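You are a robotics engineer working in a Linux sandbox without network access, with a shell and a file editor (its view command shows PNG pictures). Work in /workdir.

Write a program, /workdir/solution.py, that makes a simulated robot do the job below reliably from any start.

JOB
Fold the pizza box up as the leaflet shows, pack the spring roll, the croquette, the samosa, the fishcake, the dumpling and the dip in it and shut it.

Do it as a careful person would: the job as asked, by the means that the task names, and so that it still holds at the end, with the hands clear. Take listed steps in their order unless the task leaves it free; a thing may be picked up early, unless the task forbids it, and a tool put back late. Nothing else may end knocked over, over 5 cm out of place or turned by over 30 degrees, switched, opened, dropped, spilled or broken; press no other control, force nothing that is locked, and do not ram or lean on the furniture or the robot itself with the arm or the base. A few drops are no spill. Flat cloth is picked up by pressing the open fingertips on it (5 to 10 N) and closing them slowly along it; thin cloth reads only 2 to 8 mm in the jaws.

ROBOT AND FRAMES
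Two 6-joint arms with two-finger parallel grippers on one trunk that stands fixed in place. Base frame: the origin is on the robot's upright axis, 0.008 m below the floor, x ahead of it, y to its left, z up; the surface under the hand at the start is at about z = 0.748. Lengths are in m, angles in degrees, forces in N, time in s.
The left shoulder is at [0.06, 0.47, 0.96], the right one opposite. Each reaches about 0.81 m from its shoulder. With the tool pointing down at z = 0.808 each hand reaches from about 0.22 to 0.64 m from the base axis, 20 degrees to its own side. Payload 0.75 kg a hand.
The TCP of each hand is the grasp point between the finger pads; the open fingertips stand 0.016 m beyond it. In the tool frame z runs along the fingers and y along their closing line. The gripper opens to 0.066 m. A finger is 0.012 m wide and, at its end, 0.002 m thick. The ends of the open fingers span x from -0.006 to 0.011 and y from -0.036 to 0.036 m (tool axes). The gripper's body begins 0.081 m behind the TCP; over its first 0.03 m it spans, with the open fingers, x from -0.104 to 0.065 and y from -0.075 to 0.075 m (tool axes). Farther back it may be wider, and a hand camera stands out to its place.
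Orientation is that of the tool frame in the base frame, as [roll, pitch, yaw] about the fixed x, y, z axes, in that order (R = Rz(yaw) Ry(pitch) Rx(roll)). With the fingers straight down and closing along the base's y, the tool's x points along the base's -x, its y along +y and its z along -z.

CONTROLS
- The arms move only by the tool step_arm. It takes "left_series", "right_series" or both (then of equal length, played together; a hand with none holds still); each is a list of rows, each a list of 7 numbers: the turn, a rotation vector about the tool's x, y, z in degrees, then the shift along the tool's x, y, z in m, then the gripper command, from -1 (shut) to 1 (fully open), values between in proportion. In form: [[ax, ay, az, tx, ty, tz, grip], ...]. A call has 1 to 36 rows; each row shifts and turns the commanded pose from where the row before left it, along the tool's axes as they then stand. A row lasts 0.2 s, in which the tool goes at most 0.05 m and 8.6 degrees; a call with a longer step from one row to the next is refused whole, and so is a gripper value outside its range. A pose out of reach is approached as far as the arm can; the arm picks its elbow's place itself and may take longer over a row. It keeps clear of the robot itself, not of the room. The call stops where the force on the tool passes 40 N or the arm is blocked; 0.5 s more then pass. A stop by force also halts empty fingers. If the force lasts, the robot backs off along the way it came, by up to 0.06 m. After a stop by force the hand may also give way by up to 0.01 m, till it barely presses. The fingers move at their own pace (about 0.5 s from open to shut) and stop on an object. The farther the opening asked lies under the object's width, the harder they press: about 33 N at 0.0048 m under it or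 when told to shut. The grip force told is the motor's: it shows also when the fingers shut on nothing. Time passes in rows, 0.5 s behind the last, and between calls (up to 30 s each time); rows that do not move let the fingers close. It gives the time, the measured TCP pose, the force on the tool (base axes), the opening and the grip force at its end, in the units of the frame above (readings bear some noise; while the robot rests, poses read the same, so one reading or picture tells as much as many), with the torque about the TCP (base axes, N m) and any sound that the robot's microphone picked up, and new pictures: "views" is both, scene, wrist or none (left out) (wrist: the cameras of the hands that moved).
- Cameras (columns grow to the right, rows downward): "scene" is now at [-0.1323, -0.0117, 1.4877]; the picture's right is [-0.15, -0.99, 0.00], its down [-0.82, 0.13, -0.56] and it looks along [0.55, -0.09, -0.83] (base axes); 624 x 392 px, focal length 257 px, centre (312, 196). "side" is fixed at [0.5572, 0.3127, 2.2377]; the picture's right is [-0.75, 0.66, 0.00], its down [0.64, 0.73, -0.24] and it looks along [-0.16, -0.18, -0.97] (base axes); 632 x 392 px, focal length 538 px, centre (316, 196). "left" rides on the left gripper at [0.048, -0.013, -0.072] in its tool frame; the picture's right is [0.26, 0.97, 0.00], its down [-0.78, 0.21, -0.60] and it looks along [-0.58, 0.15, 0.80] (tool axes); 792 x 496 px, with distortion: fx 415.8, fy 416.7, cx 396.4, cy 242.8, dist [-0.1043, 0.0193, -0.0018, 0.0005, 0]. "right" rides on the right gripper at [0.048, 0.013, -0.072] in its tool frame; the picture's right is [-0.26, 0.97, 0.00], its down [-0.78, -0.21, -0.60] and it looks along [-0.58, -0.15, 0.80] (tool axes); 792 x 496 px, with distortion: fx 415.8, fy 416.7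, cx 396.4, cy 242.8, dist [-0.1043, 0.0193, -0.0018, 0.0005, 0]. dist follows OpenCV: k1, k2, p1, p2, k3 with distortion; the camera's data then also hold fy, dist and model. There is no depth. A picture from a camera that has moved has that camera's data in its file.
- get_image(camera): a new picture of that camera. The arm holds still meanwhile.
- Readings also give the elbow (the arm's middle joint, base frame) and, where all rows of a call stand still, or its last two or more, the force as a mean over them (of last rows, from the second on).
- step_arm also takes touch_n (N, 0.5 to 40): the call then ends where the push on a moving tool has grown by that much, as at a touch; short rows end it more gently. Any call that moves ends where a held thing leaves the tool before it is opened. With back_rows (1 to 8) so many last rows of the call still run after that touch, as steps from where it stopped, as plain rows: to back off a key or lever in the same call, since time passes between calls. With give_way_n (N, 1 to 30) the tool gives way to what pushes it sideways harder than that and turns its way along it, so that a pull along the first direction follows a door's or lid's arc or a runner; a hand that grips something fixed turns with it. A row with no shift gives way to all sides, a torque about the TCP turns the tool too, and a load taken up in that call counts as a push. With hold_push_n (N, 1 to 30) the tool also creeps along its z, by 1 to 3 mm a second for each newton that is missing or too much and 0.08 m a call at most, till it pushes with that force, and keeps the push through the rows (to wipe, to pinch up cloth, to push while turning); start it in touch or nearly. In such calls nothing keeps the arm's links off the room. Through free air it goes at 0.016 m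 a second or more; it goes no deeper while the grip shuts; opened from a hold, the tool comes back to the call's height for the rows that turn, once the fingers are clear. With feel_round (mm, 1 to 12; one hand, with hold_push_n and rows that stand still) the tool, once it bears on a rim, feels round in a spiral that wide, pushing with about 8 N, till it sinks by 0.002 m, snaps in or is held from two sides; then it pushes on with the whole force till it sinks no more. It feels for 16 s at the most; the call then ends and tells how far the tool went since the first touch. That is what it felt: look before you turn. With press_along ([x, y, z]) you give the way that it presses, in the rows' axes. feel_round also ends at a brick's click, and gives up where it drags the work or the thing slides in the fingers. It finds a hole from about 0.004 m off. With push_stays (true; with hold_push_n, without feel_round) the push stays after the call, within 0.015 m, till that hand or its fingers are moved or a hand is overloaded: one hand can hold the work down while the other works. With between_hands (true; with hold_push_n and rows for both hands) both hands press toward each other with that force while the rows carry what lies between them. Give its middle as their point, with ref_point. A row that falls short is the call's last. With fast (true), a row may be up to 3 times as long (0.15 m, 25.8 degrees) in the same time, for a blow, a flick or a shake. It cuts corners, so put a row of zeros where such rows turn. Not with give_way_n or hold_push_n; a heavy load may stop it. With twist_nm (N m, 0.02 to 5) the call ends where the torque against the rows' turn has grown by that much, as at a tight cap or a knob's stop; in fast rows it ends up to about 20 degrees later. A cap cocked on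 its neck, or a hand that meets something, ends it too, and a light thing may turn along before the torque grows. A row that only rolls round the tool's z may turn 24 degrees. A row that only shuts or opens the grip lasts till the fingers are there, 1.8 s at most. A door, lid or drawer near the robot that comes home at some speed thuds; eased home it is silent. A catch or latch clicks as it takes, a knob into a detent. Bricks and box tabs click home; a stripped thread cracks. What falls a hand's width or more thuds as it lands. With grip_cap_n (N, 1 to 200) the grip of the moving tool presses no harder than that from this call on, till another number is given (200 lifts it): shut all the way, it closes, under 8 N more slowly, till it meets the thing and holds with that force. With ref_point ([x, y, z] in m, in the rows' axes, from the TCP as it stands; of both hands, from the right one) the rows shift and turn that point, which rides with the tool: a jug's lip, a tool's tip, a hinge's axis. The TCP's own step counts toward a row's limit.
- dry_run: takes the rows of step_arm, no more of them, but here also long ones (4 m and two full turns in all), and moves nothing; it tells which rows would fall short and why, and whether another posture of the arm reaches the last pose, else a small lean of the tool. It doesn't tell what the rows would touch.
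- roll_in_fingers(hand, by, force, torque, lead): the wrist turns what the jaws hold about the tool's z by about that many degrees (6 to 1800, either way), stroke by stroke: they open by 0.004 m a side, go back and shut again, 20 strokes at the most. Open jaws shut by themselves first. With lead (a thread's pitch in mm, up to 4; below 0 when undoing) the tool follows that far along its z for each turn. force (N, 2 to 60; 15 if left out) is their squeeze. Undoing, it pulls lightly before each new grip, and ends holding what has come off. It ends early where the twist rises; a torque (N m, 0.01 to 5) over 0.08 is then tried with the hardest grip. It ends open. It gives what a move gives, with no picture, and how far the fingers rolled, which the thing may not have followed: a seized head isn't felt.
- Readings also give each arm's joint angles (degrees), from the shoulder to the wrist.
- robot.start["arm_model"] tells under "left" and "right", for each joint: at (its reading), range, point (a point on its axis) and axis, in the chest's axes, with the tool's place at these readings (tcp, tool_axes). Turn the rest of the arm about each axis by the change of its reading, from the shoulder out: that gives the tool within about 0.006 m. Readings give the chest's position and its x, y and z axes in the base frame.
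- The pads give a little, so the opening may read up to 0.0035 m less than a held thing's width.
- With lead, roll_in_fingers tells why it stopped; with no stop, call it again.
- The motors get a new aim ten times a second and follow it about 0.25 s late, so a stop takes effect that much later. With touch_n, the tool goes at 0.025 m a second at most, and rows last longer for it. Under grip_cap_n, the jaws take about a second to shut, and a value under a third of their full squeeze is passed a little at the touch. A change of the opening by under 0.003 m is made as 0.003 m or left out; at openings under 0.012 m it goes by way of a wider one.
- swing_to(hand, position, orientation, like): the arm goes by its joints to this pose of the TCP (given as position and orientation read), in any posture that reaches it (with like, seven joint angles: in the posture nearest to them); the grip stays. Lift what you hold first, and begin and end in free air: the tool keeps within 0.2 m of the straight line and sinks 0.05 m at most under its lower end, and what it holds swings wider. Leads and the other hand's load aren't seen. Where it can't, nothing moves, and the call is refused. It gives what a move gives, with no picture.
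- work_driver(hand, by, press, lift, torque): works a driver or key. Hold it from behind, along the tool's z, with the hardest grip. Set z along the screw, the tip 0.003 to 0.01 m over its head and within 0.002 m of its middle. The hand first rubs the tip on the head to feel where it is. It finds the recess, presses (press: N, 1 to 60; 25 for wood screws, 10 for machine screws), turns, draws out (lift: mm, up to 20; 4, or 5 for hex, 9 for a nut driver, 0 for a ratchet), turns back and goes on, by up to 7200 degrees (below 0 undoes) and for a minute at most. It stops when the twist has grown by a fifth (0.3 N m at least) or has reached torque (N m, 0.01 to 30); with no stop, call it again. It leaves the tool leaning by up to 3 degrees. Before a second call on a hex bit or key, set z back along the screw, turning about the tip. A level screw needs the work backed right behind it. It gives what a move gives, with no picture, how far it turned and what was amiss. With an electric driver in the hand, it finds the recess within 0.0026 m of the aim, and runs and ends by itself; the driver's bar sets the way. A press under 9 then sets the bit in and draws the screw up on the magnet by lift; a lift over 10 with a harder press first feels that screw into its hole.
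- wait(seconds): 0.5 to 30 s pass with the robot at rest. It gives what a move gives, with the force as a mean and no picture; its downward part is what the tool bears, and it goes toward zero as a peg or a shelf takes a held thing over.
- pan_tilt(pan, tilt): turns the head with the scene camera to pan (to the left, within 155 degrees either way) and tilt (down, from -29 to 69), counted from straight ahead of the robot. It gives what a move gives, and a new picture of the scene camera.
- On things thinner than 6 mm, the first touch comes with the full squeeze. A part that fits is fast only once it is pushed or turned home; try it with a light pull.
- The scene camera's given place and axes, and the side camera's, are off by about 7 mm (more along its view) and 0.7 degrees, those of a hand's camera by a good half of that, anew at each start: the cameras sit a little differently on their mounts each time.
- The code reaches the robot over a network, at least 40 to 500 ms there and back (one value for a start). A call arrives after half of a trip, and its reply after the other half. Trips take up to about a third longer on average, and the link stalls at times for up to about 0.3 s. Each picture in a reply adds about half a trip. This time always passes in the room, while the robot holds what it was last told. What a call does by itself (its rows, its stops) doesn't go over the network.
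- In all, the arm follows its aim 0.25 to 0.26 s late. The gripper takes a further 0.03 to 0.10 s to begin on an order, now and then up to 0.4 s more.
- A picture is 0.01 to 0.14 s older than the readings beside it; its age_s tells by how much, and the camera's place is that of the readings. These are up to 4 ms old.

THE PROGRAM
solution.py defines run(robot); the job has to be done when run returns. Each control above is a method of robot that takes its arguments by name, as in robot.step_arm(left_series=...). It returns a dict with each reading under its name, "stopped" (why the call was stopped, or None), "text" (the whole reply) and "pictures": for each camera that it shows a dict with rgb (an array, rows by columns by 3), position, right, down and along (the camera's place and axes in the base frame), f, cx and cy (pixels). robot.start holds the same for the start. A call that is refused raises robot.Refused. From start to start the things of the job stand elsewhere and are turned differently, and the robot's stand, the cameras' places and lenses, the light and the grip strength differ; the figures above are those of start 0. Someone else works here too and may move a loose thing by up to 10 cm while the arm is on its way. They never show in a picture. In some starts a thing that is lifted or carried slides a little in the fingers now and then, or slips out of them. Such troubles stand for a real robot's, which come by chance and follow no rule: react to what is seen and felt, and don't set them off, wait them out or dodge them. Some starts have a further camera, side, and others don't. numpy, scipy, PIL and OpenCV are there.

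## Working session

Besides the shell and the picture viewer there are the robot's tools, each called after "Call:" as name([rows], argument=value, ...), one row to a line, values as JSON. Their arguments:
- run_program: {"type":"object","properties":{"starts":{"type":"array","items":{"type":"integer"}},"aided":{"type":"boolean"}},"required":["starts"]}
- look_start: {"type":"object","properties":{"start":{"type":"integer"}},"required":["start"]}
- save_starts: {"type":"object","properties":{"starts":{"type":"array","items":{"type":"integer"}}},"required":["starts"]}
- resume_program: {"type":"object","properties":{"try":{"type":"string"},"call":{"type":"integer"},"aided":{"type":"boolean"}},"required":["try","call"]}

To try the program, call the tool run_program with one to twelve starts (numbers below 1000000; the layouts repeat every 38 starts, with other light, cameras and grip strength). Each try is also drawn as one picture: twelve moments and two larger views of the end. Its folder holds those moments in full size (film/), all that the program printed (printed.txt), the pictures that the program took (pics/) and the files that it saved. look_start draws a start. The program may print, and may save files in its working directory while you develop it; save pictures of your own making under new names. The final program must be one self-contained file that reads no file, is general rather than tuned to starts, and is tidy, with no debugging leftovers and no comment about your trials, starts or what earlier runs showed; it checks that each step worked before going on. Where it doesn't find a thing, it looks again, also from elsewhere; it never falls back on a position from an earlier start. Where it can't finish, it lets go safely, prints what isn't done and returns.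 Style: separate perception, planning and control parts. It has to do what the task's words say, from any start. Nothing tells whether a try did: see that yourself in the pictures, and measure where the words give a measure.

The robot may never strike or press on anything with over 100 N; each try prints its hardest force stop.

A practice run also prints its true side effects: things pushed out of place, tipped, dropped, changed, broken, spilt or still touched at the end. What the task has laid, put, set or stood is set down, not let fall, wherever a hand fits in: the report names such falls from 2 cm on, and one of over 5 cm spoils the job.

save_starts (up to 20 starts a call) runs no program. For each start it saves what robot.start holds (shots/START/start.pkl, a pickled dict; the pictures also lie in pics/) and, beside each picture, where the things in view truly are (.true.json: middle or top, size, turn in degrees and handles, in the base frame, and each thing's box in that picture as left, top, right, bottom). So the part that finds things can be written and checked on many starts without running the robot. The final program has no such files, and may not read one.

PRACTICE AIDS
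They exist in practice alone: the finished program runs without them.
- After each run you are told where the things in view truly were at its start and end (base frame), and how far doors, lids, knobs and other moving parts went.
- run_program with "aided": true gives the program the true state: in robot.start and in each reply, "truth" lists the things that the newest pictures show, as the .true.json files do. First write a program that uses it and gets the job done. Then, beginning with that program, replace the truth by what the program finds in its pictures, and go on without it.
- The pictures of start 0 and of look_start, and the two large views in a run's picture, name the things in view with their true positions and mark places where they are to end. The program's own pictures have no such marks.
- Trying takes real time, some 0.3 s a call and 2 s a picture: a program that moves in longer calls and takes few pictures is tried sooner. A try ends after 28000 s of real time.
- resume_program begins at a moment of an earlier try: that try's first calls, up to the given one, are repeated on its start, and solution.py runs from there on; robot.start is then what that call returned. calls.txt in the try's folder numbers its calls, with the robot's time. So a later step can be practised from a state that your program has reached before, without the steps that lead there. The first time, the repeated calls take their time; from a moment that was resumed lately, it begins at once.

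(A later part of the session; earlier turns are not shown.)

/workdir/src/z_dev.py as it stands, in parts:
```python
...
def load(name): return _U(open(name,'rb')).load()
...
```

View /workdir/runs/068_start23/film.png

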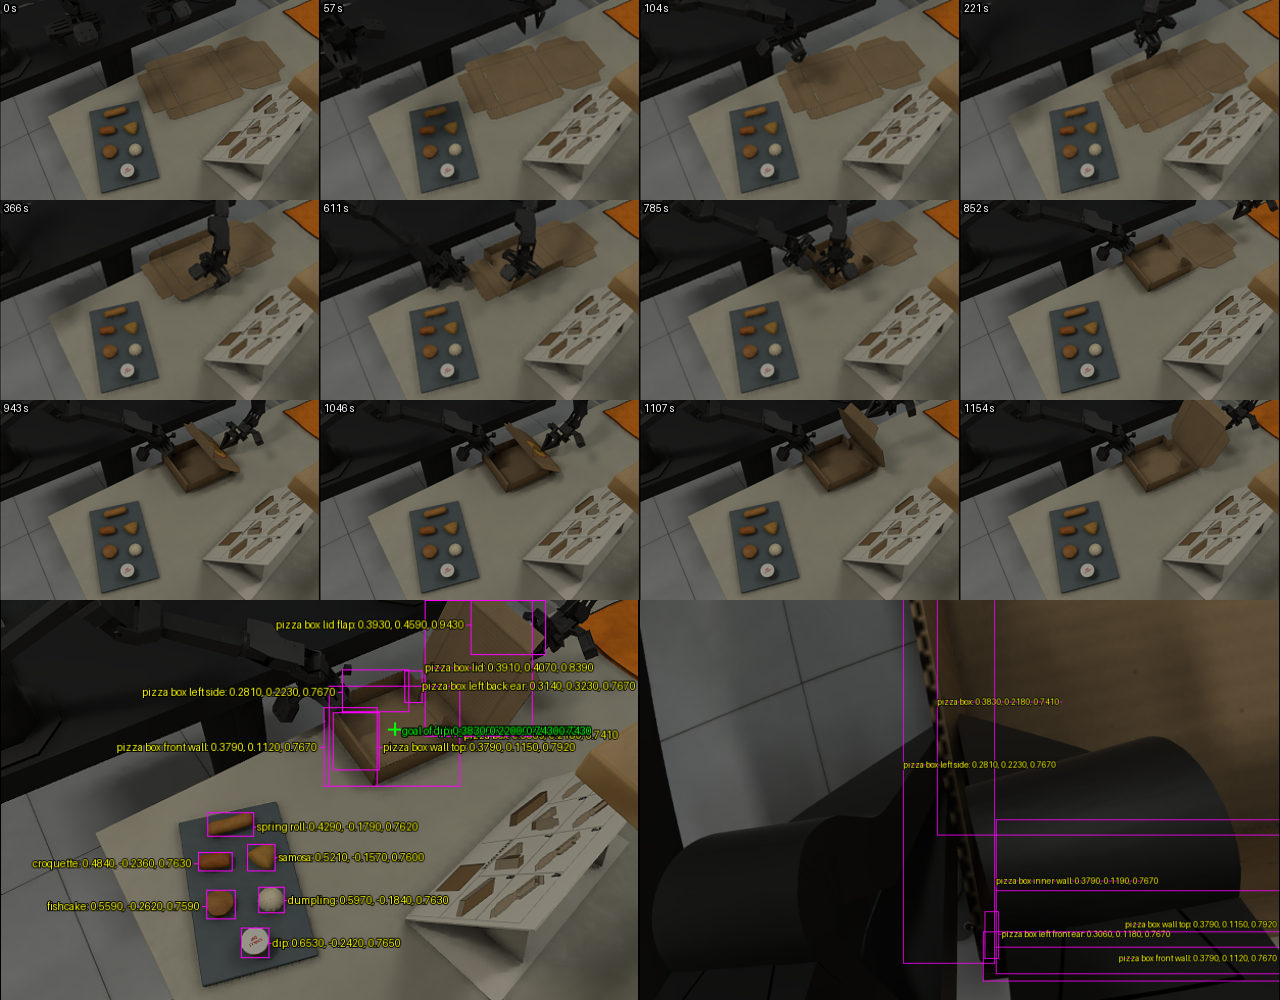

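```bash
cd /workdir; cat old/e30.py; echo ------; cat old/e32.py; echo -----; cat old/e33.py; ls old runs
```

```text
def twist(w,a,name,r,h,top,hold,end,pitches=(0,),high=0.12):
    box=w.look(a.side); up=np.sign(box.crease_frame(name,0)[2,1]); t0=box.angles[name]
    G=lambda th,o=0,R=None:box.crease_frame(name,th)@pose((r,up*h,0),R0 if R is None else R)@pose(-Z*o)
    c=[(min(margin(a,[G(t,0,R) for t in np.linspace(t0,top,12)]+[G(t0,0.04,R)]),8)-i/10,R,p) for i,p in enumerate(pitches) for z in[turn(Z,-up*p)@(-up*Y)] for R in(axes(z,X),axes(z,-X))]; m,R0,p=max(c,key=lambda v:v[0]); dbg(name,m,p)
    goto(a,G(t0,0.04),h=high,gap=0.04); a.move(G(t0)); a.settle(); a.stay(6,gap=0,grip_cap_n=25); brief(a,box.frame,'grip')
    a.move(*[G(t) for t in np.linspace(t0,top,22)],degrees=8); LOG.wait(seconds=hold); w.look('left'); brief(a,box.frame,'top',tr()[:34])
    a.move(*[G(t) for t in np.linspace(top,end,9)],degrees=8); a.stay(3,gap=0.03); a.move(G(end,0.045)); w.look('left'); dbg({k:v for k,v in w.box.angles.items() if k in(name,'lid','back wall','lid flap')})
def main(robot,w):
    a=L=w.arms['left']; R=w.arms['right']; R.stay(2,push=0); R.move(R.aim@pose(-Z*0.05)); hold_side(w,y=-0.05,f=15)
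    for n in('near back ear','far back ear'): twist(w,L,n,0.04,0.005,160,20,93)
    checkpoint('ears',w)
    box=w.look('left'); B=box.frame.copy(); R0=axes(-X,Y); R0=R0@turn(Z,spin(a,box.crease_frame('lid flap',90)@pose(rotation=R0)))
    def G(t,f,r=0.025): return Box(B).folded({'back wall':t}).crease_frame('lid flap',f)@pose((r,0,0),R0)
    goto(a,G(0,55,0.07),gap=0.03); a.move(G(0,55)); a.settle(); a.stay(4,gap=0,grip_cap_n=25); brief(a,B,'grip')
    fl=lambda t:np.interp(t,[0,20,75,90],[55,55,0,0])
    for t0,t1 in((0,15),(15,30),(30,55),(55,88)):
        a.move(*[G(t,fl(t)) for t in np.linspace(t0,t1,8)],push=B[:3,:3]@turn(X,t1)@Y*4,at=(0,0,0)); w.look('left'); brief(a,B,t1,tr()[:36],w.box.angles['back wall'])
    a.move(*[G(t,0) for t in np.linspace(88,50,10)],push=0); a.stay(3,gap=0.06); a.move(G(50,0,0.09)); w.look('left'); brief(a,B,tr()[:36],w.box.angles); checkpoint('up',w)
    for n in('far wing','near wing'): twist(w,L,n,0.031,0.053,155,30,93,(20,10,0,-10,30),0.33)
    checkpoint('wings',w)
------
def lidstate(w):
    b=w.look('left'); dbg({k:float(v) for k,v in b.angles.items() if k in('near wing','far wing','lid','back wall','lid flap')},[k for k in LOG.truth() if 'lid' in k or 'back wall' in k]); return b
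def main(robot,w):
    a=L=w.arms['left']; R=w.arms['right']
    box=w.look('left'); B=box.frame.copy(); R0=axes(-X,Y); R0=R0@turn(Z,spin(a,box.crease_frame('lid flap',90)@pose(rotation=R0)))
    def G(t,f,r=0.025): return Box(B).folded({'back wall':t}).crease_frame('lid flap',f)@pose((r,0,0),R0)
    goto(a,G(0,55,0.07),gap=0.03); a.move(G(0,55)); a.settle(); a.stay(4,gap=0,grip_cap_n=25); brief(a,B,'grip')
    fl=lambda t:np.interp(t,[0,20,75,90],[55,55,0,0])
    for t0,t1 in((0,15),(15,40),(40,86)):
        a.move(*[G(t,fl(t)) for t in np.linspace(t0,t1,8)],push=B[:3,:3]@turn(X,t1)@Y*3*(t1<50),at=(0,0,0))
    Rt=G(90,0)[:3,:3]; a.stay(2,gap=0.012); a.move(G(86,4,-0.025))
    P=lambda l,s:pose(apply(Box(B).folded({'back wall':88}).crease_frame('lid',l),(s,0,-0.002))-B[:3,1]*0.033,Rt)
    a.move(P(0,0.177),gap=0.066,shift=0.01); a.move(*[P(l,np.interp(l,[0,60],[0.177,0.19])) for l in np.linspace(0,75,16)]); LOG.wait(seconds=30); lidstate(w); brief(a,B)
    a.move(*[P(l,0.19) for l in np.linspace(75,10,12)]); a.move(P(0,0.19)@pose(-Z*0.09)); lidstate(w); checkpoint('up',w)
    for n in('far wing','near wing'): twist(w,L,n,0.034,0.055,160,30,93,(15,10,5,0,-10),0.33); lidstate(w)
    checkpoint('wings',w)
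-----
def main(robot,w):
    a=L=w.arms['left']; R=w.arms['right']; lidstate(w)
    for n in('far wing','near wing'): twist(w,L,n,0.034,0.055,160,30,93,(15,10,5,0,-10),0.30); lidstate(w)
    checkpoint('wings',w)
    box=w.look('left'); box=Box(box.frame.copy(),box.angles); b0,l0,f0=[box.angles[k] for k in('back wall','lid','lid flap')]; R0=axes(-X,Y); R0=R0@turn(Z,spin(a,box.crease_frame('lid flap',f0)@pose(rotation=R0)))
    def G(s,f,r=0.025): return box.folded({'back wall':b0+(3-b0)*s,'lid':l0+(25-l0)*s}).crease_frame('lid flap',f)@pose((r,0,0),R0)@pose(X*0.02)
    goto(a,G(0,f0,0.06),h=0.3,gap=0.04); a.move(G(0,f0)); a.settle(); a.stay(6,gap=0,grip_cap_n=25); brief(a,box.frame,'grip')
    a.move(*[G(s,f0+(90-f0)*s) for s in np.linspace(0,1,10)],*[G(1,f) for f in np.linspace(90,142,10)]); LOG.wait(seconds=30); lidstate(w); brief(a,box.frame,'top')
    a.move(*[G(1,f) for f in np.linspace(142,90,8)],*[G(s,88) for s in np.linspace(1,0.4,6)]); a.stay(3,gap=0.05); a.move(G(0.4,88,0.09)); lidstate(w); checkpoint('flap',w)
old:
e1.py
e10.py
e11.py
e12.py
e13.py
e14.py
e15.py
e16.py
e17.py
e18.py
e19.py
e2.py
e20.py
e21.py
e22.py
e23.py
e24.py
e25.py
e26.py
e27.py
e28.py
e29.py
e3.py
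e30.py
e31.py
e32.py
e33.py
e34.py
e35.py
e36.py
e4.py
e5.py
e6.py
e7.py
e8.py
e9.py
mk.sh
src

runs:
003_start0
004_start21
004_start3
004_start8
005_start8
006_start8
007_start8
008_start8
009_start8
010_start8
011_start8
012_start8
013_start8
014_start8
015_start3
015_start8
016_start8
017_start8
018_start8
019_start8
020_start8
021_start8
022_start8
023_start8
024_start8
025_start8
026_start8
027_start8
028_start8
029_start8
030_start8
031_start8
032_start8
033_start8
034_start8
035_start8
036_start8
037_start8
038_start8
039_start8
040_start8
041_start8
042_start8
043_start8
044_start8
045_start8
046_start8
047_start8
048_start8
049_start8
050_start8
051_start8
052_start8
053_start8
054_start8
055_start8
056_start8
057_start10
057_start15
057_start6
058_start10
058_start23
059_start10
060_start10
061_start10
062_start10
063_start10
064_start10
065_start10
066_start10
067_start10
068_start23
```

```bash
cd /workdir; ls runs/*/ck_shut.pkl runs/*/ck_up.pkl runs/*/ck_flap.pkl runs/*/ck_packed.pkl; cat > /tmp/h.py <<'E'
import pickle,sys
for r in sys.argv[1:]:
    print('==',r); last=None; out=[]
    for i,(n,k,x) in enumerate(pickle.load(open(r+'/log.pkl','rb'))):
        if n=='step_arm' or n=='wait':
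            if last: out.append('%d:'%i+' '.join('%s%d'%kv for kv in last.items()))
            last={}
        for t in x.get('truth',[]) if x.get('pictures') else []:
            s={'back wall':'bw','lid':'l','lid flap':'f','left lid wing':'nw','right lid wing':'fw'}.get(t['name'].replace('pizza box ',''))
            if s and last is not None: last[s]=round(t['now'])
    out.append('end:'+' '.join('%s%d'%kv for kv in last.items()))
    print(' | '.join(out))
E
python3 /tmp/h.py $(ls runs/*/ck_up.pkl runs/*/ck_flap.pkl runs/*/ck_shut.pkl | xargs -n1 dirname | sort -u)
```

```text
runs/037_start8/ck_up.pkl
runs/039_start8/ck_up.pkl
runs/040_start8/ck_up.pkl
runs/042_start8/ck_up.pkl
runs/044_start8/ck_up.pkl
runs/045_start8/ck_flap.pkl
runs/047_start8/ck_shut.pkl
runs/048_start8/ck_shut.pkl
runs/052_start8/ck_shut.pkl
runs/053_start8/ck_shut.pkl
runs/056_start8/ck_packed.pkl
== runs/037_start8
14:bw0 | 35:f18 l0 nw0 fw0 bw0 | 45:f18 l0 nw0 | 57:f47 l0 nw0 | 63:bw0 | 69:f47 l0 | end:
== runs/039_start8
5:f46 l0 | 17:f46 bw0 | 29:f50 l24 fw0 | 32:f-6 l79 fw0 | 35:f-10 l90 nw0 | 43:bw5 | end:
== runs/040_start8
5:f46 l0 | 15:bw0 | 19:bw0 | 22:bw0 | 26:bw0 | 29:bw0 | 33:bw0 | 36:bw0 | 47:bw0 | 51:bw0 l0 | 54:bw0 | 59:bw0 l0 | 62:bw0 | 69:bw0 l0 | 72:bw0 | 83:bw0 l0 | 89:bw0 l0 | 101:bw0 | 110:f50 l24 fw0 | 113:f-6 l75 fw0 | 116:f-10 l49 nw0 | end:f8 bw24
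== runs/042_start8
5:f46 l0 | 16:f46 | 29:bw0 | 36:bw0 l0 | 49:bw0 | 56:bw0 | 68:f53 l7 nw0 | 71:f43 l10 nw0 | 74:f20 l10 nw0 | 77:f0 l9 | 84:f19 | end:
== runs/044_start8
22:f24 nw0 l80 | 28:f24 bw29 | end:
== runs/045_start8
15:f-17 fw149 l39 | 24:f-2 fw89 | 37:nw150 f-19 l35 | 46:f-4 nw90 | 60:f141 l29 nw90 fw89 | end:f84 l37 nw90
== runs/047_start8
6:f84 l37 nw90 | 19:l44 fw89 f84 nw90 | 22:l52 bw28 fw89 nw90 | 25:l61 bw37 | 28:l61 bw47 | 31:bw61 l51 | 36:bw64 l60 fw89 | 41:l60 bw65 fw88 | 46:l59 bw66 fw87 | 50:l50 bw32 fw86 nw84 | 55:l52 bw34 fw86 | 61:l54 bw36 | 65:bw36 l54 fw86 nw84 | 68:l52 bw35 f84 fw86 | 77:l52 f84 bw35 fw86 nw84 | 86:l52 f84 bw35 fw86 nw84 | end:l52 f84 bw35 fw86 nw84
== runs/048_start8
6:f84 l37 nw90 | 15:f84 l37 nw90 | 26:l65 bw41 fw89 | 29:bw47 l70 nw90 | 33:bw55 l66 fw88 | 38:f82 bw91 l77 fw88 nw89 | 43:f82 bw91 l77 fw88 nw89 | 48:f82 bw91 l77 fw88 nw89 | 53:f81 bw91 l77 fw88 nw89 | 56:f80 bw91 l78 fw88 nw89 | 61:f77 l80 bw88 fw88 nw89 | 67:f72 l81 bw91 fw88 nw89 | 71:f5 bw88 l91 fw88 nw89 | 74:f4 l91 fw88 nw89 bw88 | 83:f26 l84 nw89 fw88 bw87 | 92:f25 l83 nw89 fw88 bw87 | end:f24 l83 nw89 fw88 bw87
== runs/052_start8
6:f84 l37 nw90 | 15:f84 l37 nw90 | 22:f84 l66 fw89 nw90 | 29:l40 bw12 fw89 nw90 f84 | 32:bw23 l51 fw89 | 35:bw26 l56 fw89 | 38:bw39 l45 nw90 | 41:bw57 l45 nw90 | 44:bw72 l45 fw89 | 49:bw91 l46 f84 | 52:bw50 l46 fw89 | 56:bw51 l46 fw89 | 59:bw59 l46 fw89 | 62:bw68 l47 fw89 | 65:bw76 l48 fw89 | 68:bw86 l52 f84 | 71:bw91 l53 f84 | 76:bw91 l52 f84 | 79:bw91 f84 l68 | 82:f84 l73 bw87 | 87:l72 f84 fw89 nw90 | 95:f85 l77 fw89 nw90 | 101:f84 l80 fw89 nw90 | 107:f84 l80 fw89 nw90 bw87 | 113:f84 l80 fw89 nw90 bw88 | 119:l79 f84 fw89 nw90 bw89 | 124:l78 f83 fw89 nw90 bw90 | 130:f68 l73 nw90 fw89 bw85 | 135:l89 f26 nw89 fw89 | 141:f48 l74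 nw89 fw89 | 146:f21 l91 nw89 fw89 | 152:f44 l70 nw89 fw89 | end:f44 l70 nw89 fw89
== runs/053_start8
6:f84 l37 nw90 | 15:f84 l37 nw90 | 22:f84 l66 fw89 nw90 | 27:l39 bw12 fw89 nw90 f84 | 37:bw91 l46 f84 | 40:bw51 l47 fw89 | 49:bw91 l54 f84 | 54:bw91 l52 f84 | 57:bw91 f84 l67 | 61:bw90 f84 l70 | 68:f84 bw90 l70 | 71:f106 bw90 l71 fw89 | 77:f108 bw89 l74 fw89 | 83:f105 bw88 l76 fw89 | 89:f104 bw89 l78 fw89 | 92:f104 bw89 l80 fw89 | 97:f94 bw89 l80 fw89 | 102:f89 bw91 l91 nw90 | 109:f89 bw87 l90 fw89 | 114:f87 l93 bw88 fw89 nw90 | 120:f86 bw88 l93 | 125:f86 l94 bw88 fw89 | 131:f86 bw88 l94 | end:f86 bw88 l94
```

```bash
cd /workdir; cat dev/ed.py; cat dev/dry.py; cat dev/sim.py
```

```text
import sys,glob
def rep(old,new,count=1):
    hits=[f for f in glob.glob('/workdir/src/*.py') if old in open(f).read()]
    assert len(hits)==1,(old[:70],hits); s=open(hits[0]).read(); assert count==0 or s.count(old)==count,(old[:70],s.count(old)); open(hits[0],'w').write(s.replace(old,new))
def span(a,b,new):
    hits=[f for f in glob.glob('/workdir/src/*.py') if a in open(f).read()]
    assert len(hits)==1,(a,hits); s=open(hits[0]).read(); assert s.count(a)==1,a; i=s.index(a); j=s.index(b,i+len(a)) if b else len(s); open(hits[0],'w').write(s[:i]+new+s[j:])
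src=open('/workdir/solution.py').read(); exec(compile(src,'solution.py','exec'))
class Fake:
    Refused=KeyError; start={}; T={}; k=0; t=0
    def n(s): return s.k
    def __getattr__(s,n):
        if n.startswith('__'): raise AttributeError(n)
        def f(**k):
            s.k+=1; r=dict(job.rig.reply); r['stopped']=None; r.pop('heard',None); r['clock']+=k.get('seconds',0)+0.8+0.2*len(k.get('left_series',k.get('right_series',[])))
            for h,a in job.arms.items():
                P=forward(h,a.goal)@inverse(TIP); r[h+'_position']=place(P); r[h+'_orientation']=Rotation.from_matrix(P[:3,:3]).as_euler('xyz',degrees=True); r[h+'_finger_force']=9; r[h+'_finger_gap']=max(a.gap_asked,getattr(s,'_w',0.002) if False else WIDTH[0])
            return r
        return f
WIDTH=[0.002]
LOG=Fake(); _,job=load(RESUME)
def look(b,arm,ranges=None,*a,**k):
    if sys._getframe(1).f_code.co_name=='pry_once':
        for n in [sys._getframe(1).f_locals['name']]: b.expect({n:b.box.angles[n]+21})
    b.seen_at=b.rig.reply
Bench.look=look
def checkpoint(n,s): print('ck',n,round(s.rig.reply['clock']))
if len(sys.argv)>1: exec(open(sys.argv[1]).read())
t=time.time(); main(job); print('dry ok',LOG.k,round(time.time()-t,1))
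exec(open('/workdir/dev/lib.py').read())
from multiprocessing import Pool
def one(s):
    w=offline_world(s); P=Planner(w,Calibration()); t0=time.time(); boxes=[w.box]; out=f'{s}: '
    m=lambda t:P.rate(t,w.box.frame[None]).max(); order=sorted(SIDES,key=lambda n:-m(pry_task(n)))
    A=[x for n in order for x in((n[0].upper(),pry_task(n),{n:45}),('o',side_fold_task(n),{n:85}))]+[('e',ear_task(n),{n:90}) for n in EARS]
    A+=[('I',pry_task('inner wall'),{'wall top':20}),('R',front_task(),dict.fromkeys(FRONT,90)),('P',pry_task('lid flap'),{'lid flap':45}),('L',lid_lift_task(),{'back wall':42,'lid':35,'lid flap':20})]+[('w',wing_task(n),{n:90}) for n in WINGS]+[('f',flap_fold_task(),{'back wall':8,'lid':37,'lid flap':85}),('C',closing_task(),{})]
    for i,(n,t,after) in enumerate(A):
        if n=='C': w.foods={}
        if P.choose(t) is None:
            ways=[x for k in SIDES if w.box.angles[k]>40 for x in carry_ways(k)]
            try: way,path=P.find_move([a[1] for a in A[i:]],ways or slide_ways(),range(-48,49,8) if ways else [yaw_of(w.box.frame)])
            except Setback: out+=f'<{n}FAIL>'; w.box=w.box.folded(after); continue
            w.box=w.box.placed(path[-1]); out+=' %s%s,%d] '%('[' if ways else 'SLIDE[',mm(place(path[-1])[:2]/10).replace(' ',','),round(yaw_of(path[-1]))); boxes.append(w.box)
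        o=P.choose(t); out+=n+('' if o[0].side=='left' or n=='R' else "'")+str(min(9,int(m(t)*10))); w.box=w.box.folded(after)
    return out+' %ds'%(time.time()-t0),plan_pic(w,boxes,0.62)
if __name__=='__main__':
    S=[int(a) for a in sys.argv[1:]] or range(38); R=Pool(2).map(one,S,1); print('\n'.join(r[0] for r in R)); sheet([r[1] for r in R],8,labels=S)
```

```bash
cd /workdir; cat src/c_see.py
```

```text
# ===========================================================================
# Perception: pictures
# ===========================================================================

CAMERAS = (*HANDS, "scene")
CARD_WARMTH = 0.31  # logarithm of the card's red over blue, against the table's
NOT_CARD = np.array([-2.75, 0, 3.75])  # colour weights that give 0 on card, however lit, and 1 on the table
BRIGHT = np.full(3, 2 / 3)
FIELD = at_height(list(product(np.arange(-1.3, 1.3, 0.016), np.arange(-0.85, 0.85, 0.016))), 1)  # rays through a picture
Edges = namedtuple("Edges", "parts points pixels normals weights")


class Calibration:
    """What has been learnt about the arms and the cameras."""

    def __init__(self):
        self.offsets = {side: np.zeros(6) for side in HANDS}  # true joint angles less the read ones
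        self.mounts = {camera: np.zeros(6) for camera in CAMERAS}  # steps from the nominal camera poses
        self.gains = {camera: np.ones(3) for camera in CAMERAS}  # colour gains that make the table grey


class View:
    """A picture with the stance that the robot had for it."""

    def __init__(self, reply, camera, calibration):
        self.camera, self.calibration, self.picture = camera, calibration, reply["pictures"][camera]
        self.joints = {side: read_joints(reply, side) for side in HANDS}
        self.gaps = {side: reply[f"{side}_finger_gap"] for side in HANDS}
        self.hidden = self.robot_mask()
        colour = cv2.GaussianBlur(self.picture["rgb"].astype(np.float32), (0, 0), 1.0) + 3
        self.colour = colour / np.percentile(colour[..., 0][~self.hidden], 80)

    @property
    def eye(self):
        """The camera's pose by the present calibration."""
        if self.camera in HANDS:
            side = self.camera
            nominal = forward(side, self.joints[side] + self.calibration.offsets[side]) @ CAMERA_MOUNT[side]
        else:
            nominal = shift(*self.picture["position"]) @ axes(self.picture["along"], np.array(self.picture["right"]))
        return nominal @ step_pose(self.calibration.mounts[self.camera])

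    def project(self, points, eye):
        lens = self.picture
        x, y, z = np.moveaxis((points - place(eye)) @ eye[:3, :3], -1, 0)
        x, y = x / np.maximum(z, 0.002), y / np.maximum(z, 0.002)
        if lens.get("dist") is not None:
            k1, k2, p1, p2, k3 = lens["dist"]
            r2 = np.minimum(x * x + y * y, 4)
            gain = 1 + r2 * (k1 + r2 * (k2 + r2 * k3)) + 2 * np.clip(p1 * y + p2 * x, -0.1, 0.1)
            x, y = x * gain + p2 * r2, y * gain + p1 * r2
        return np.stack([lens["f"] * x + lens["cx"], lens.get("fy", lens["f"]) * y + lens["cy"]], -1)

    def pixels_a_metre(self, points, eye):
        return self.picture["f"] / np.maximum((points - place(eye)) @ eye[:3, 2], 0.04)

    def robot_mask(self):
        mask, eye = np.zeros(self.picture["rgb"].shape[:2], np.uint8), self.eye
        far = apply(eye, 2 * FIELD)
        for pixel in self.project(far[depth_behind(ROBOT_BODY, place(eye), far) < 0], eye).astype(int).tolist():
            cv2.circle(mask, pixel, 6, 1, -1)
        for side in HANDS:
            if side == self.camera:
                sections = ((0.002, 0.006, 0.004), (-0.03, 0.016, 0.012), (-0.045, 0.023, 0.021), (-0.062, 0.031, 0.03))
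                finger = np.array([(x, self.gaps[side] / 2 + y, z) for z, half, thick in sections
                                   for x in (-half, half) for y in (-0.002, thick)])
                mount = CAMERA_MOUNT[side] @ step_pose(self.calibration.mounts[side])
                for s in 1, -1:
                    cv2.fillConvexPoly(mask, cv2.convexHull(np.int32(self.project(finger * (1, s, 1), mount))), 1)
            else:
                balls = arm_balls(side, self.joints[side] + self.calibration.offsets[side], self.gaps[side])
                radii = (BALL_RADII + 0.006) * self.pixels_a_metre(balls, eye)
                ahead = (balls - place(eye)) @ eye[:3, 2] > 0.03
                for middle, radius in zip(self.project(balls, eye)[ahead], radii[ahead]):
                    cv2.circle(mask, middle.astype(int).tolist(), int(radius), 1, -1)
        return mask > 0

    @cached_property
    def open_colour(self):
        return np.where(self.hidden[..., None], np.nan, self.colour).astype(np.float32)

    def colours(self, pixels):
        """Colours at pixels, the lit table being about (1, 1, 1); NaN on the robot and outside the picture."""
        grid = np.float32(np.clip(pixels, -9, 9999)).reshape(-1, pixels.shape[-2], 2)
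        found = cv2.remap(self.open_colour, grid, None, cv2.INTER_LINEAR, borderValue=(np.nan,) * 3)
        return found.reshape(*pixels.shape[:-1], 3) * self.calibration.gains[self.camera]

    def across(self, points, along, outward, eye):
        """Pixels of points on an edge, and the picture's direction straight out across the edge."""
        pixels = self.project(points, eye)
        normals = unit((self.project(points + 1e-4 * along, eye) - pixels)[..., ::-1] * (1, -1))
        out = np.sum(normals * (self.project(points + 1e-4 * outward, eye) - pixels), -1, keepdims=True)
        return pixels, np.where(out < 0, -normals, normals)


def warmth(colours):
    return np.log(colours[..., 0] / colours[..., 2])


def strongest_rise(profiles, steps, reach, either_way=False):
    """Where along each profile (sampled at the steps, in pixels) it rises most within reach, and by how much."""
    rise, steps = profiles[:, 8:] - profiles[:, :-8], steps[4:-4]
    rise = np.nan_to_num(np.where(either_way, abs(rise), rise))
    best = (rise * np.maximum(1 - (steps / (reach + 2)) ** 4, 0)).argmax(1)
    strength = rise[np.arange(len(rise)), best]
    share = np.maximum(rise - 0.7 * strength[:, None], 0) * (abs(steps - steps[best, None]) < 3.5)
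    return share @ steps / (share.sum(1) + 1e-9), strength


# ===========================================================================
# Perception: finding things in views from above
# ===========================================================================

class Grid:
    """Level cells over a part of the table."""

    def __init__(self, low, high, cell):
        self.low, self.cell = np.asarray(low, float), cell
        self.xy = np.stack(np.meshgrid(*[np.arange(a, b, cell) for a, b in zip(low, high)], indexing="ij"), -1)

    def cells(self, points):
        return (points[..., :2] - self.low) / self.cell

    def colours(self, views, z, solids=()):
        """The median of what the views show at the height z; NaN where none shows it."""
        points = at_height(self.xy.reshape(-1, 2), z)
        layers = []
        for view in views:
            pixels = view.project(points, view.eye)
            pixels[depth_behind([*ROBOT_BODY, *solids], place(view.eye), points) < 0] = -9
            layers.append(view.colours(pixels.reshape(self.xy.shape)))
        layers = np.array(layers)
        order = np.argsort(layers.sum(-1, keepdims=True), 0)
        middle = np.take_along_axis(order, np.isfinite(layers[..., :1]).sum(0, keepdims=True) // 2, 0)
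        return np.take_along_axis(layers, middle, 0)[0]

    def search(self, layers, band, yaws):
        """Where a pattern fits best: score, x, y and yaw.

        Each layer gives outlines, a map of what belongs inside them and one of what belongs in a band round them.
        """
        size = max(np.linalg.norm(outline, axis=1).max() for outlines, _, _ in layers for outline in outlines)
        half = int((size + band) / self.cell) + 1
        found = []
        for yaw in yaws:
            score = 0
            for outlines, inside, outside in layers:
                shape = filled([outline @ turn(Z, -yaw)[:2, :2] / self.cell + half for outline in outlines],
                               (2 * half + 1,) * 2)
                ring = (distance_transform_edt(~shape) * self.cell < band) & ~shape
                for values, mask in (inside, shape), (outside, ring):
                    score += cv2.filter2D(np.float32(np.nan_to_num(values)), -1, np.float32(mask / mask.sum()),
                                          borderType=cv2.BORDER_CONSTANT) / (2 * len(layers))
            found.append((score.max(), *self.xy.reshape(-1, 2)[score.argmax()], yaw))
        return max(found)


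def filled(polygons, shape):
    mask = np.zeros(shape, np.uint8)
    for polygon in polygons:
        cv2.fillPoly(mask, [np.int32(np.round(polygon[:, ::-1] * 16))], 1, shift=4)
    return mask > 0


def likeness(value, wanted, within):
    """1 near the wanted value, 0 at the given distance from it, -1 far off."""
    return np.clip(2.5 * (1 - abs(value - wanted) / within), -1, 1)


TABLE_GRID = Grid((0.0, -0.7), (1.0, 0.95), 0.004)
TABLE_GUESS = 0.742


def learn_table_colour(views, world=None):
    """Sets each camera's gains by the table round the blank or, before that is found, by the brightest ground."""
    if world is None:
        points = at_height(Grid((0.25, -0.3), (0.55, 0.6), 0.01).xy.reshape(-1, 2), TABLE_GUESS)
    else:
        outlines = [TABLE_GRID.cells(apply(world.box.frame, at_height(panel.outline, 0))) for panel in PANELS.values()]
        away = distance_transform_edt(~filled(outlines, TABLE_GRID.xy.shape[:2])) * TABLE_GRID.cell
        points = at_height(TABLE_GRID.xy[(away > 0.012) & (away < 0.04)], world.table_height)
    for camera in CAMERAS:
        colours = np.vstack([view.colours(view.project(points, view.eye)) for view in views if view.camera == camera])
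        colours = colours[np.isfinite(colours[:, 0])]
        if len(colours) > 50:
            colours = colours[colours[:, 2] >= np.percentile(colours[:, 2], 85 if world is None else 40)]
            views[0].calibration.gains[camera] *= np.median(colours[:, :1] / colours, axis=0)


def find_things(views, table_height):
    """Finds the flat blank, the board and the leaflet."""
    def found(name, layers, yaws):
        score, x, y, yaw = TABLE_GRID.search(layers, 0.028, yaws)
        if score < 0.33:
            raise Setback(f"the {name} was not found")
        return flat_pose(x, y, table_height, yaw)

    colours = TABLE_GRID.colours(views, table_height + 0.005)
    card = likeness(warmth(colours), CARD_WARMTH + 0.06, 0.22)
    box = found("blank", [([panel.outline for panel in PANELS.values()], card, -card)], range(-90, 91, 2))
    slate = np.minimum(likeness(warmth(colours), -0.4, 0.22), likeness(colours[..., 2], 0.55, 0.35))
    board = found("board", [([BOARD_OUTLINE], slate, likeness(warmth(colours), 0.1, 0.25))], range(0, 180, 3))
    layers = []
    for outline in LEAFLET_PICTURES:
        middle = apply(LEAFLET_FACE, at_height(outline, 0)).mean(0)
        warm = warmth(TABLE_GRID.colours(views, table_height + middle[2]))
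        layers.append(([circle(0.03) + middle[:2]], likeness(warm, 0.5, 0.35), likeness(warm, -0.1, 0.22)))
    return World(Box(box @ shift(z=CARD / 2)), board, found("leaflet", layers, range(-60, 61, 2)))


def map_table(views, world):
    """For each cell, how far it lies within the table, and how far from the other things that lie there."""
    def depth_within(mask):
        return (distance_transform_edt(mask) - distance_transform_edt(~mask)) * TABLE_GRID.cell

    def smoothed(mask):
        return cv2.medianBlur(np.uint8(mask), 7) > 0

    colours = TABLE_GRID.colours(views, world.table_height, [LEAFLET.at(world.leaflet)])
    outlines = [(world.box.frame, panel.outline) for panel in PANELS.values()]
    outlines += [(world.board, BOARD_OUTLINE), (world.leaflet, rectangle(0.12, 0.23) + (0.1, 0))]
    known = filled([TABLE_GRID.cells(apply(frame, at_height(outline, 0))) for frame, outline in outlines], colours.shape[:2])
    gaudy = smoothed((warmth(colours) > 0.6) | (colours[..., 0] > 1.3 * colours[..., 1])) & (depth_within(known) < -0.03)
    pieces, _ = label(smoothed(known | ((warmth(colours) > -0.09) & (colours[..., 0] > 0.45))) & ~gaudy)
    ground = pieces == pieces[tuple(TABLE_GRID.cells(place(world.box.frame)).astype(int))]
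    before_edge = (np.cumsum(ground, 0) == 0) & ground.any(0)
    return np.array([depth_within(ground), depth_within((ground | before_edge) & ~gaudy)])


def find_foods(views, names, middle, reach, height):
    """Finds those of the foods that stand at the given height within reach of a place; their frames by name."""
    grid = Grid(middle[:2] - reach - 0.05, middle[:2] + reach + 0.05, 0.0015)
    taken, found = np.zeros(grid.xy.shape[:2], bool), {}
    maps = {}
    for name in names:
        food = FOODS[name]
        colours = grid.colours(views, height + food.height * food.widest)
        warm, red = warmth(colours), np.log(colours[..., 0] / colours[..., 1])
        if food.tint[0] > CARD_WARMTH:
            kind = np.minimum(likeness(warm, 1.2, 0.62), likeness(red / np.maximum(warm, 0.1), 0.37, 0.2))
            hue = likeness(red / np.maximum(warm, 0.1), food.tint[1] / food.tint[0], 0.08)
        else:
            kind = np.minimum(likeness(warm, -0.02, 0.24), likeness(colours[..., 0], 1.4, 0.78))
            hue = likeness(warm, food.tint[0], 0.1)
        maps[name] = (np.minimum(kind, 0.75 + 0.25 * hue), -kind)
    while maps:
        (score, x, y, yaw), name = max(
            (grid.search([([FOODS[name].outline], np.where(taken, -1, inside), np.where(taken, 0.5, outside))], 0.007,
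                         FOODS[name].yaws), name) for name, (inside, outside) in maps.items())
        if score < 0.4:
            break
        del maps[name]
        found[name] = flat_pose(x, y, height, yaw)
        taken |= filled([grid.cells(apply(found[name], at_height(1.1 * FOODS[name].outline, 0)))], taken.shape)
    return found


# ===========================================================================
# Perception: fitting the models to the edges in the pictures
# ===========================================================================

PARTS = [*PANELS, "board", "leaflet"]


def part_rims():
    """Points round all flat parts: their part, place, outward direction and half thickness."""
    shapes = [(name, panel.outline, 0.006, CARD / 2) for name, panel in PANELS.items()]
    shapes += [("board", BOARD_OUTLINE, 0.012, BOARD_HEIGHT / 2)]
    shapes += [("leaflet", outline, 0.012, 0.0) for outline in LEAFLET_PICTURES]
    rows = [(PARTS.index(name), point, outward, half)
            for name, outline, spacing, half in shapes for point, outward in zip(*rim_of(outline, spacing))]
    return [np.array(column) for column in zip(*rows)]


RIM_PARTS, RIM_POINTS, RIM_OUTWARD, RIM_HALF = part_rims()


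def part_frames(world):
    return np.concatenate([world.box.frames, [world.board @ shift(z=BOARD_HEIGHT / 2), world.leaflet @ LEAFLET_FACE]])


def moved(frames, points, share=1):
    """Takes each point by its own frame to the base frame; with a share of 0, each direction."""
    return np.einsum("...ij,...j->...i", frames[..., :3, :3], points) + share * place(frames)


def match_edges(view, eye, world, names, metres, pixels):
    """Finds the outlines of the named parts in a view, within the given metres plus pixels of where they are expected.

    All points of the outline that should show are returned; those that were not found have no weight.
    """
    chosen = np.isin(RIM_PARTS, [PARTS.index(name) for name in names])
    parts, points, outward = RIM_PARTS[chosen], RIM_POINTS[chosen], RIM_OUTWARD[chosen]
    frames, origin = part_frames(world)[parts], place(eye)
    sight = moved(inverse(frames), origin) - points
    points = points - np.sign(sight[:, 2:] * np.sum(sight * outward, 1, keepdims=True)) * RIM_HALF[chosen, None] * Z
    along, spots = moved(frames, np.cross(Z, outward), 0), moved(frames, points)
    beside = unit(np.cross(along, spots - origin))
    beside *= np.sign(np.sum(beside * moved(frames, outward + np.sign(points * Z), 0), 1, keepdims=True))
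    behind = depth_behind(world.box.solids, origin, spots + 0.003 * beside)
    on_card = np.isfinite(np.minimum(behind, depth_behind(world.box.solids, origin, spots + 0.008 * beside)))
    middles, normals = view.across(spots, along, beside, eye)
    shown = depth_behind([*world.box.solids, *ROBOT_BODY, LEAFLET.at(world.leaflet)], origin, spots) > -0.003
    shown &= np.isfinite(view.colours(middles[:, None] + normals[:, None] * [[-3], [3]])).all((1, 2))
    shown &= ~on_card | (np.isfinite(behind) & (behind > 0.015))
    if not shown.any():
        return Edges(parts[:0], points[:0], middles[:0], normals[:0], np.zeros(0))
    parts, points, middles, normals, on_card = parts[shown], points[shown], middles[shown], normals[shown], on_card[shown]
    reach = pixels + metres * view.pixels_a_metre(spots[shown], eye)[:, None]
    steps = np.arange(-int(reach.max()) - 5, int(reach.max()) + 5.1, 0.5)
    colours = view.colours(middles[:, None] + normals[:, None] * steps[:, None])
    mix = np.where((on_card | (parts == PARTS.index("board")))[:, None], BRIGHT, NOT_CARD)
    offsets, strength = strongest_rise(np.einsum("nsc,nc->ns", colours, mix), steps, reach, on_card[:, None])
    return Edges(parts, points, middles + normals * offsets[:, None], normals,
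                 (strength > 0.22) * np.where(on_card, 0.5, 1.0))


def misfit(view, eye, frames, edges):
    """Pixels by which each edge point is off."""
    return np.sum((view.project(moved(frames[edges.parts], edges.points), eye) - edges.pixels) * edges.normals, 1)


def softened(errors, scale):
    """Lets errors beyond the scale count for ever less."""
    return np.sign(errors) * np.sqrt(np.log1p((errors / scale) ** 2))


MOUNT_SPREAD = np.array([0.3, 0.3, 0.3, 0.004, 0.004, 0.004])
OFFSET_SPREAD = np.array([0.8, 0.6, 0.8, 2.5, 2.5, 2.5])


def match_fingers(views):
    """Finds the open fingers' edges in the views of one hand, and by them how its camera sits."""
    view, rows = views[0], []
    for s in 1, -1:
        for start, end, count in (((-0.0039, 0, 0), (0.0038, 0, 0), 6),
                                  ((-0.00545, 0.0001, -0.002), (-0.01315, 0.0018, -0.03), 8),
                                  ((0.0054, 0.0027, -0.002), (0.01215, 0.00655, -0.025), 8)):
            line = np.linspace(start, end, count)
            rows += [np.multiply((p + Y * FULL_GAP / 2, unit(line[-1] - line[0]), p - (0, 0.002, -0.015)), (1, s, 1))
                     for p in line]
    points, along, outward = np.moveaxis(rows, 1, 0)
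    light = np.sqrt(np.mean([other.colour.mean(2) for other in views], axis=0))
    mount = np.zeros(6)

    def eye(step):
        return CAMERA_MOUNT[view.camera] @ step_pose(step)

    for reach in 35, 20, 8, 4, 3:
        middles, normals = view.across(points, along, outward, eye(mount))
        steps = np.arange(-reach - 5, reach + 5.1, 0.5)
        lines = middles[:, None] + normals[:, None] * steps[:, None]
        offsets, _ = strongest_rise(map_coordinates(light, [lines[..., 1], lines[..., 0]], order=1), steps, reach)
        edges = Edges(np.zeros(len(points), int), points, middles + normals * offsets[:, None], normals, 1)
        mount = least_squares(lambda step: np.r_[softened(misfit(view, eye(step), SAME[None], edges), reach / 3),
                                                 step / MOUNT_SPREAD], mount, x_scale=MOUNT_SPREAD).x
    view.calibration.mounts[view.camera] = mount
    return edges


def calibrate(views, fingers, world, reaches):
    """Fits the joints' offsets, the cameras' mounts and the things' places to all views together."""
    calibration = views[0].calibration
    spread = np.r_[np.tile(OFFSET_SPREAD, 2), np.tile(MOUNT_SPREAD, 2), 2 * MOUNT_SPREAD,
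                   np.tile([0.05, 0.05, 10], 3), 0.02]

    def adopt(x):
        calibration.offsets = dict(zip(HANDS, x[:12].reshape(2, 6)))
        calibration.mounts = dict(zip(CAMERAS, x[12:30].reshape(3, 6)))
        box, board, leaflet = [frame @ flat_pose(dx, dy, x[39], yaw) for frame, (dx, dy, yaw)
                               in zip((world.box.frame, world.board, world.leaflet), x[30:39].reshape(3, 3))]
        return World(Box(box), board, leaflet)

    def errors(x):
        frames, parts = part_frames(adopt(x)), [x / spread]
        for view, edges in zip(views, matches):
            off = softened(misfit(view, view.eye, frames, edges), reach / 3) * reach / 3
            parts.append(off * edges.weights * (4 if view.camera == "scene" else 2) / np.sqrt(len(off) + 20))
        for side in HANDS:
            view = next(view for view in views if view.camera == side)
            eye = CAMERA_MOUNT[side] @ step_pose(calibration.mounts[side])
            parts.append(softened(misfit(view, eye, SAME[None], fingers[side]), 2))
        return np.concatenate(parts)

    for reach in reaches:
        matches = [match_edges(view, view.eye, world, PARTS, 0, reach / (3 if view.camera == "scene" else 1))
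                   for view in views]
        start = np.concatenate([*calibration.offsets.values(), *calibration.mounts.values(), np.zeros(10)])
        world = adopt(least_squares(errors, start, x_scale=spread, max_nfev=8, method="lm").x)
    return world


# ===========================================================================
# Perception: following the box as it is folded and moved
# ===========================================================================

def contrast(views, guesses, names, every):
    """For a stack of guessed boxes, how plainly the views show edges round the named panels."""
    chosen = np.flatnonzero(np.isin(RIM_PARTS, [PARTS.index(name) for name in names]))[::every]
    frames = guesses.frames[:, RIM_PARTS[chosen]]
    spots = moved(frames, RIM_POINTS[chosen])
    along, outward = [moved(frames, way, 0) for way in (np.cross(Z, RIM_OUTWARD[chosen]), RIM_OUTWARD[chosen])]
    total = 0
    for view in views:
        pixels, normals = view.across(spots, along, outward, view.eye)
        step = normals * (1 + 0.005 * view.pixels_a_metre(spots, view.eye))[..., None]
        inner, outer = view.colours(pixels - step), view.colours(pixels + step)
        edge = np.clip(np.maximum((outer - inner) @ NOT_CARD, abs((outer - inner) @ BRIGHT)), 0, 0.5)
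        total += np.nansum(edge - np.clip(inner @ NOT_CARD - 0.4, 0, 0.5), -1)
    return total


def search_place(views, box, names, metres, degrees):
    offsets = np.arange(-metres, metres + 0.001, 0.006)
    x, y = np.reshape(np.meshgrid(offsets, offsets), (2, -1))
    found = []
    for yaw in range(-degrees, degrees + 1, 2):
        frames = box.frame @ flat_pose(x, y, 0, yaw)
        scores = contrast(views, box.placed(frames), names, 4)
        found.append((scores.max(), frames[scores.argmax()]))
    return box.placed(max(found, key=lambda pair: pair[0])[1])


def search_angles(views, box, ranges):
    """Tries the angles in the ranges, crease by crease; creases that lie close one after another are tried together."""
    chains = [chain for chain in (FRONT, BACK) if set(chain) <= set(ranges)]
    for group in chains + [[name] for name in PANELS if name in ranges and name not in sum(chains, ())]:
        angles = np.array(list(product(*[np.arange(ranges[name][0], ranges[name][1] + 1, max(2.0, 4 * len(group) - 6))
                                         for name in group])))
        scores = contrast(views, box.folded(dict(zip(group, angles.T))), carried_by(group), len(group))
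        box = box.folded(dict(zip(group, angles[scores.argmax()])))
    return box


def fit_box(views, world, box, names):
    """Fits the box's place and the named creases to the edges in the views, as the first view's hand has it.

    Gives the box, the share of its outline that was found, and for each crease the length of edge that bears it out.
    """
    play = np.array([0.25, 0.25, 0.25, 0.002, 0.002, 0.002])
    spread = np.r_[0.01, 0.01, 3, [8] * len(names), play * (1, 1, 1, 0.25, 0.25, 0.25), np.tile(play, len(views) - 1)]
    eyes = [view.eye for view in views]

    def unpack(x):
        angles = {name: box.angles[name] + change for name, change in zip(names, x[3:])}
        guess = box.placed(box.frame @ flat_pose(x[0], x[1], 0, x[2])).folded(angles)
        steps = x[3 + len(names):].reshape(-1, 6)
        return World(guess, world.board, world.leaflet), [eye @ step_pose(step) for eye, step in zip(eyes, steps)]

    def match(x, metres):
        guess, looks = unpack(x)
        matches = [match_edges(view, eye, guess, PANELS, metres, 2) for view, eye in zip(views, looks)]
        scales = [0.7 + metres / 4 * view.pixels_a_metre(moved(guess.box.frames[edges.parts], edges.points), eye)
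                  for view, eye, edges in zip(views, looks, matches)]
        return matches, np.concatenate(scales), np.concatenate([edges.weights for edges in matches])

    def offsets(x):
        guess, looks = unpack(x)
        return np.concatenate([misfit(view, eye, guess.box.frames, edges) for view, eye, edges in zip(views, looks, matches)])

    x = np.zeros(len(spread))
    for metres in 0.008, 0.005, 0.003:
        matches, scales, weights = match(x, metres)
        x = least_squares(lambda x: np.r_[softened(offsets(x), scales) * weights * 0.7, x / spread], x,
                          x_scale=spread, max_nfev=6).x
    parts = np.concatenate([edges.parts for edges in matches])
    votes = np.where((weights > 0) & (abs(offsets(x)) < 2.2 * scales), 1, -1)
    support = {name: 0.006 * votes[np.isin(parts, [PARTS.index(part) for part in carried_by([name])])].sum() for name in names}
    return unpack(x)[0].box, (votes > 0).sum() / (len(votes) + 15), support


def track_box(views, world, ranges):
    """The box as the views show it, the creases named in ranges being sought anew; raises if they leave it in doubt."""
    def fit(metres, degrees):
        guess = search_place(views, world.box, set(PANELS) - carried_by(ranges), metres, degrees)
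        return fit_box(views, world, search_angles(views, guess, ranges), list(ranges))

    fits = [fit(0, 0), fit(0.018, 6)]
    if max(share for _, share, _ in fits) < 0.7:
        fits.append(fit(0.132, 40))
    box, share, support = max(fits, key=lambda found: found[1])
    if share < 0.6:
        raise Setback("the box was not seen clearly")
    for name, length in support.items():
        if length < 0.04:
            raise Setback(f"the {name} was not seen clearly")
    return box
```

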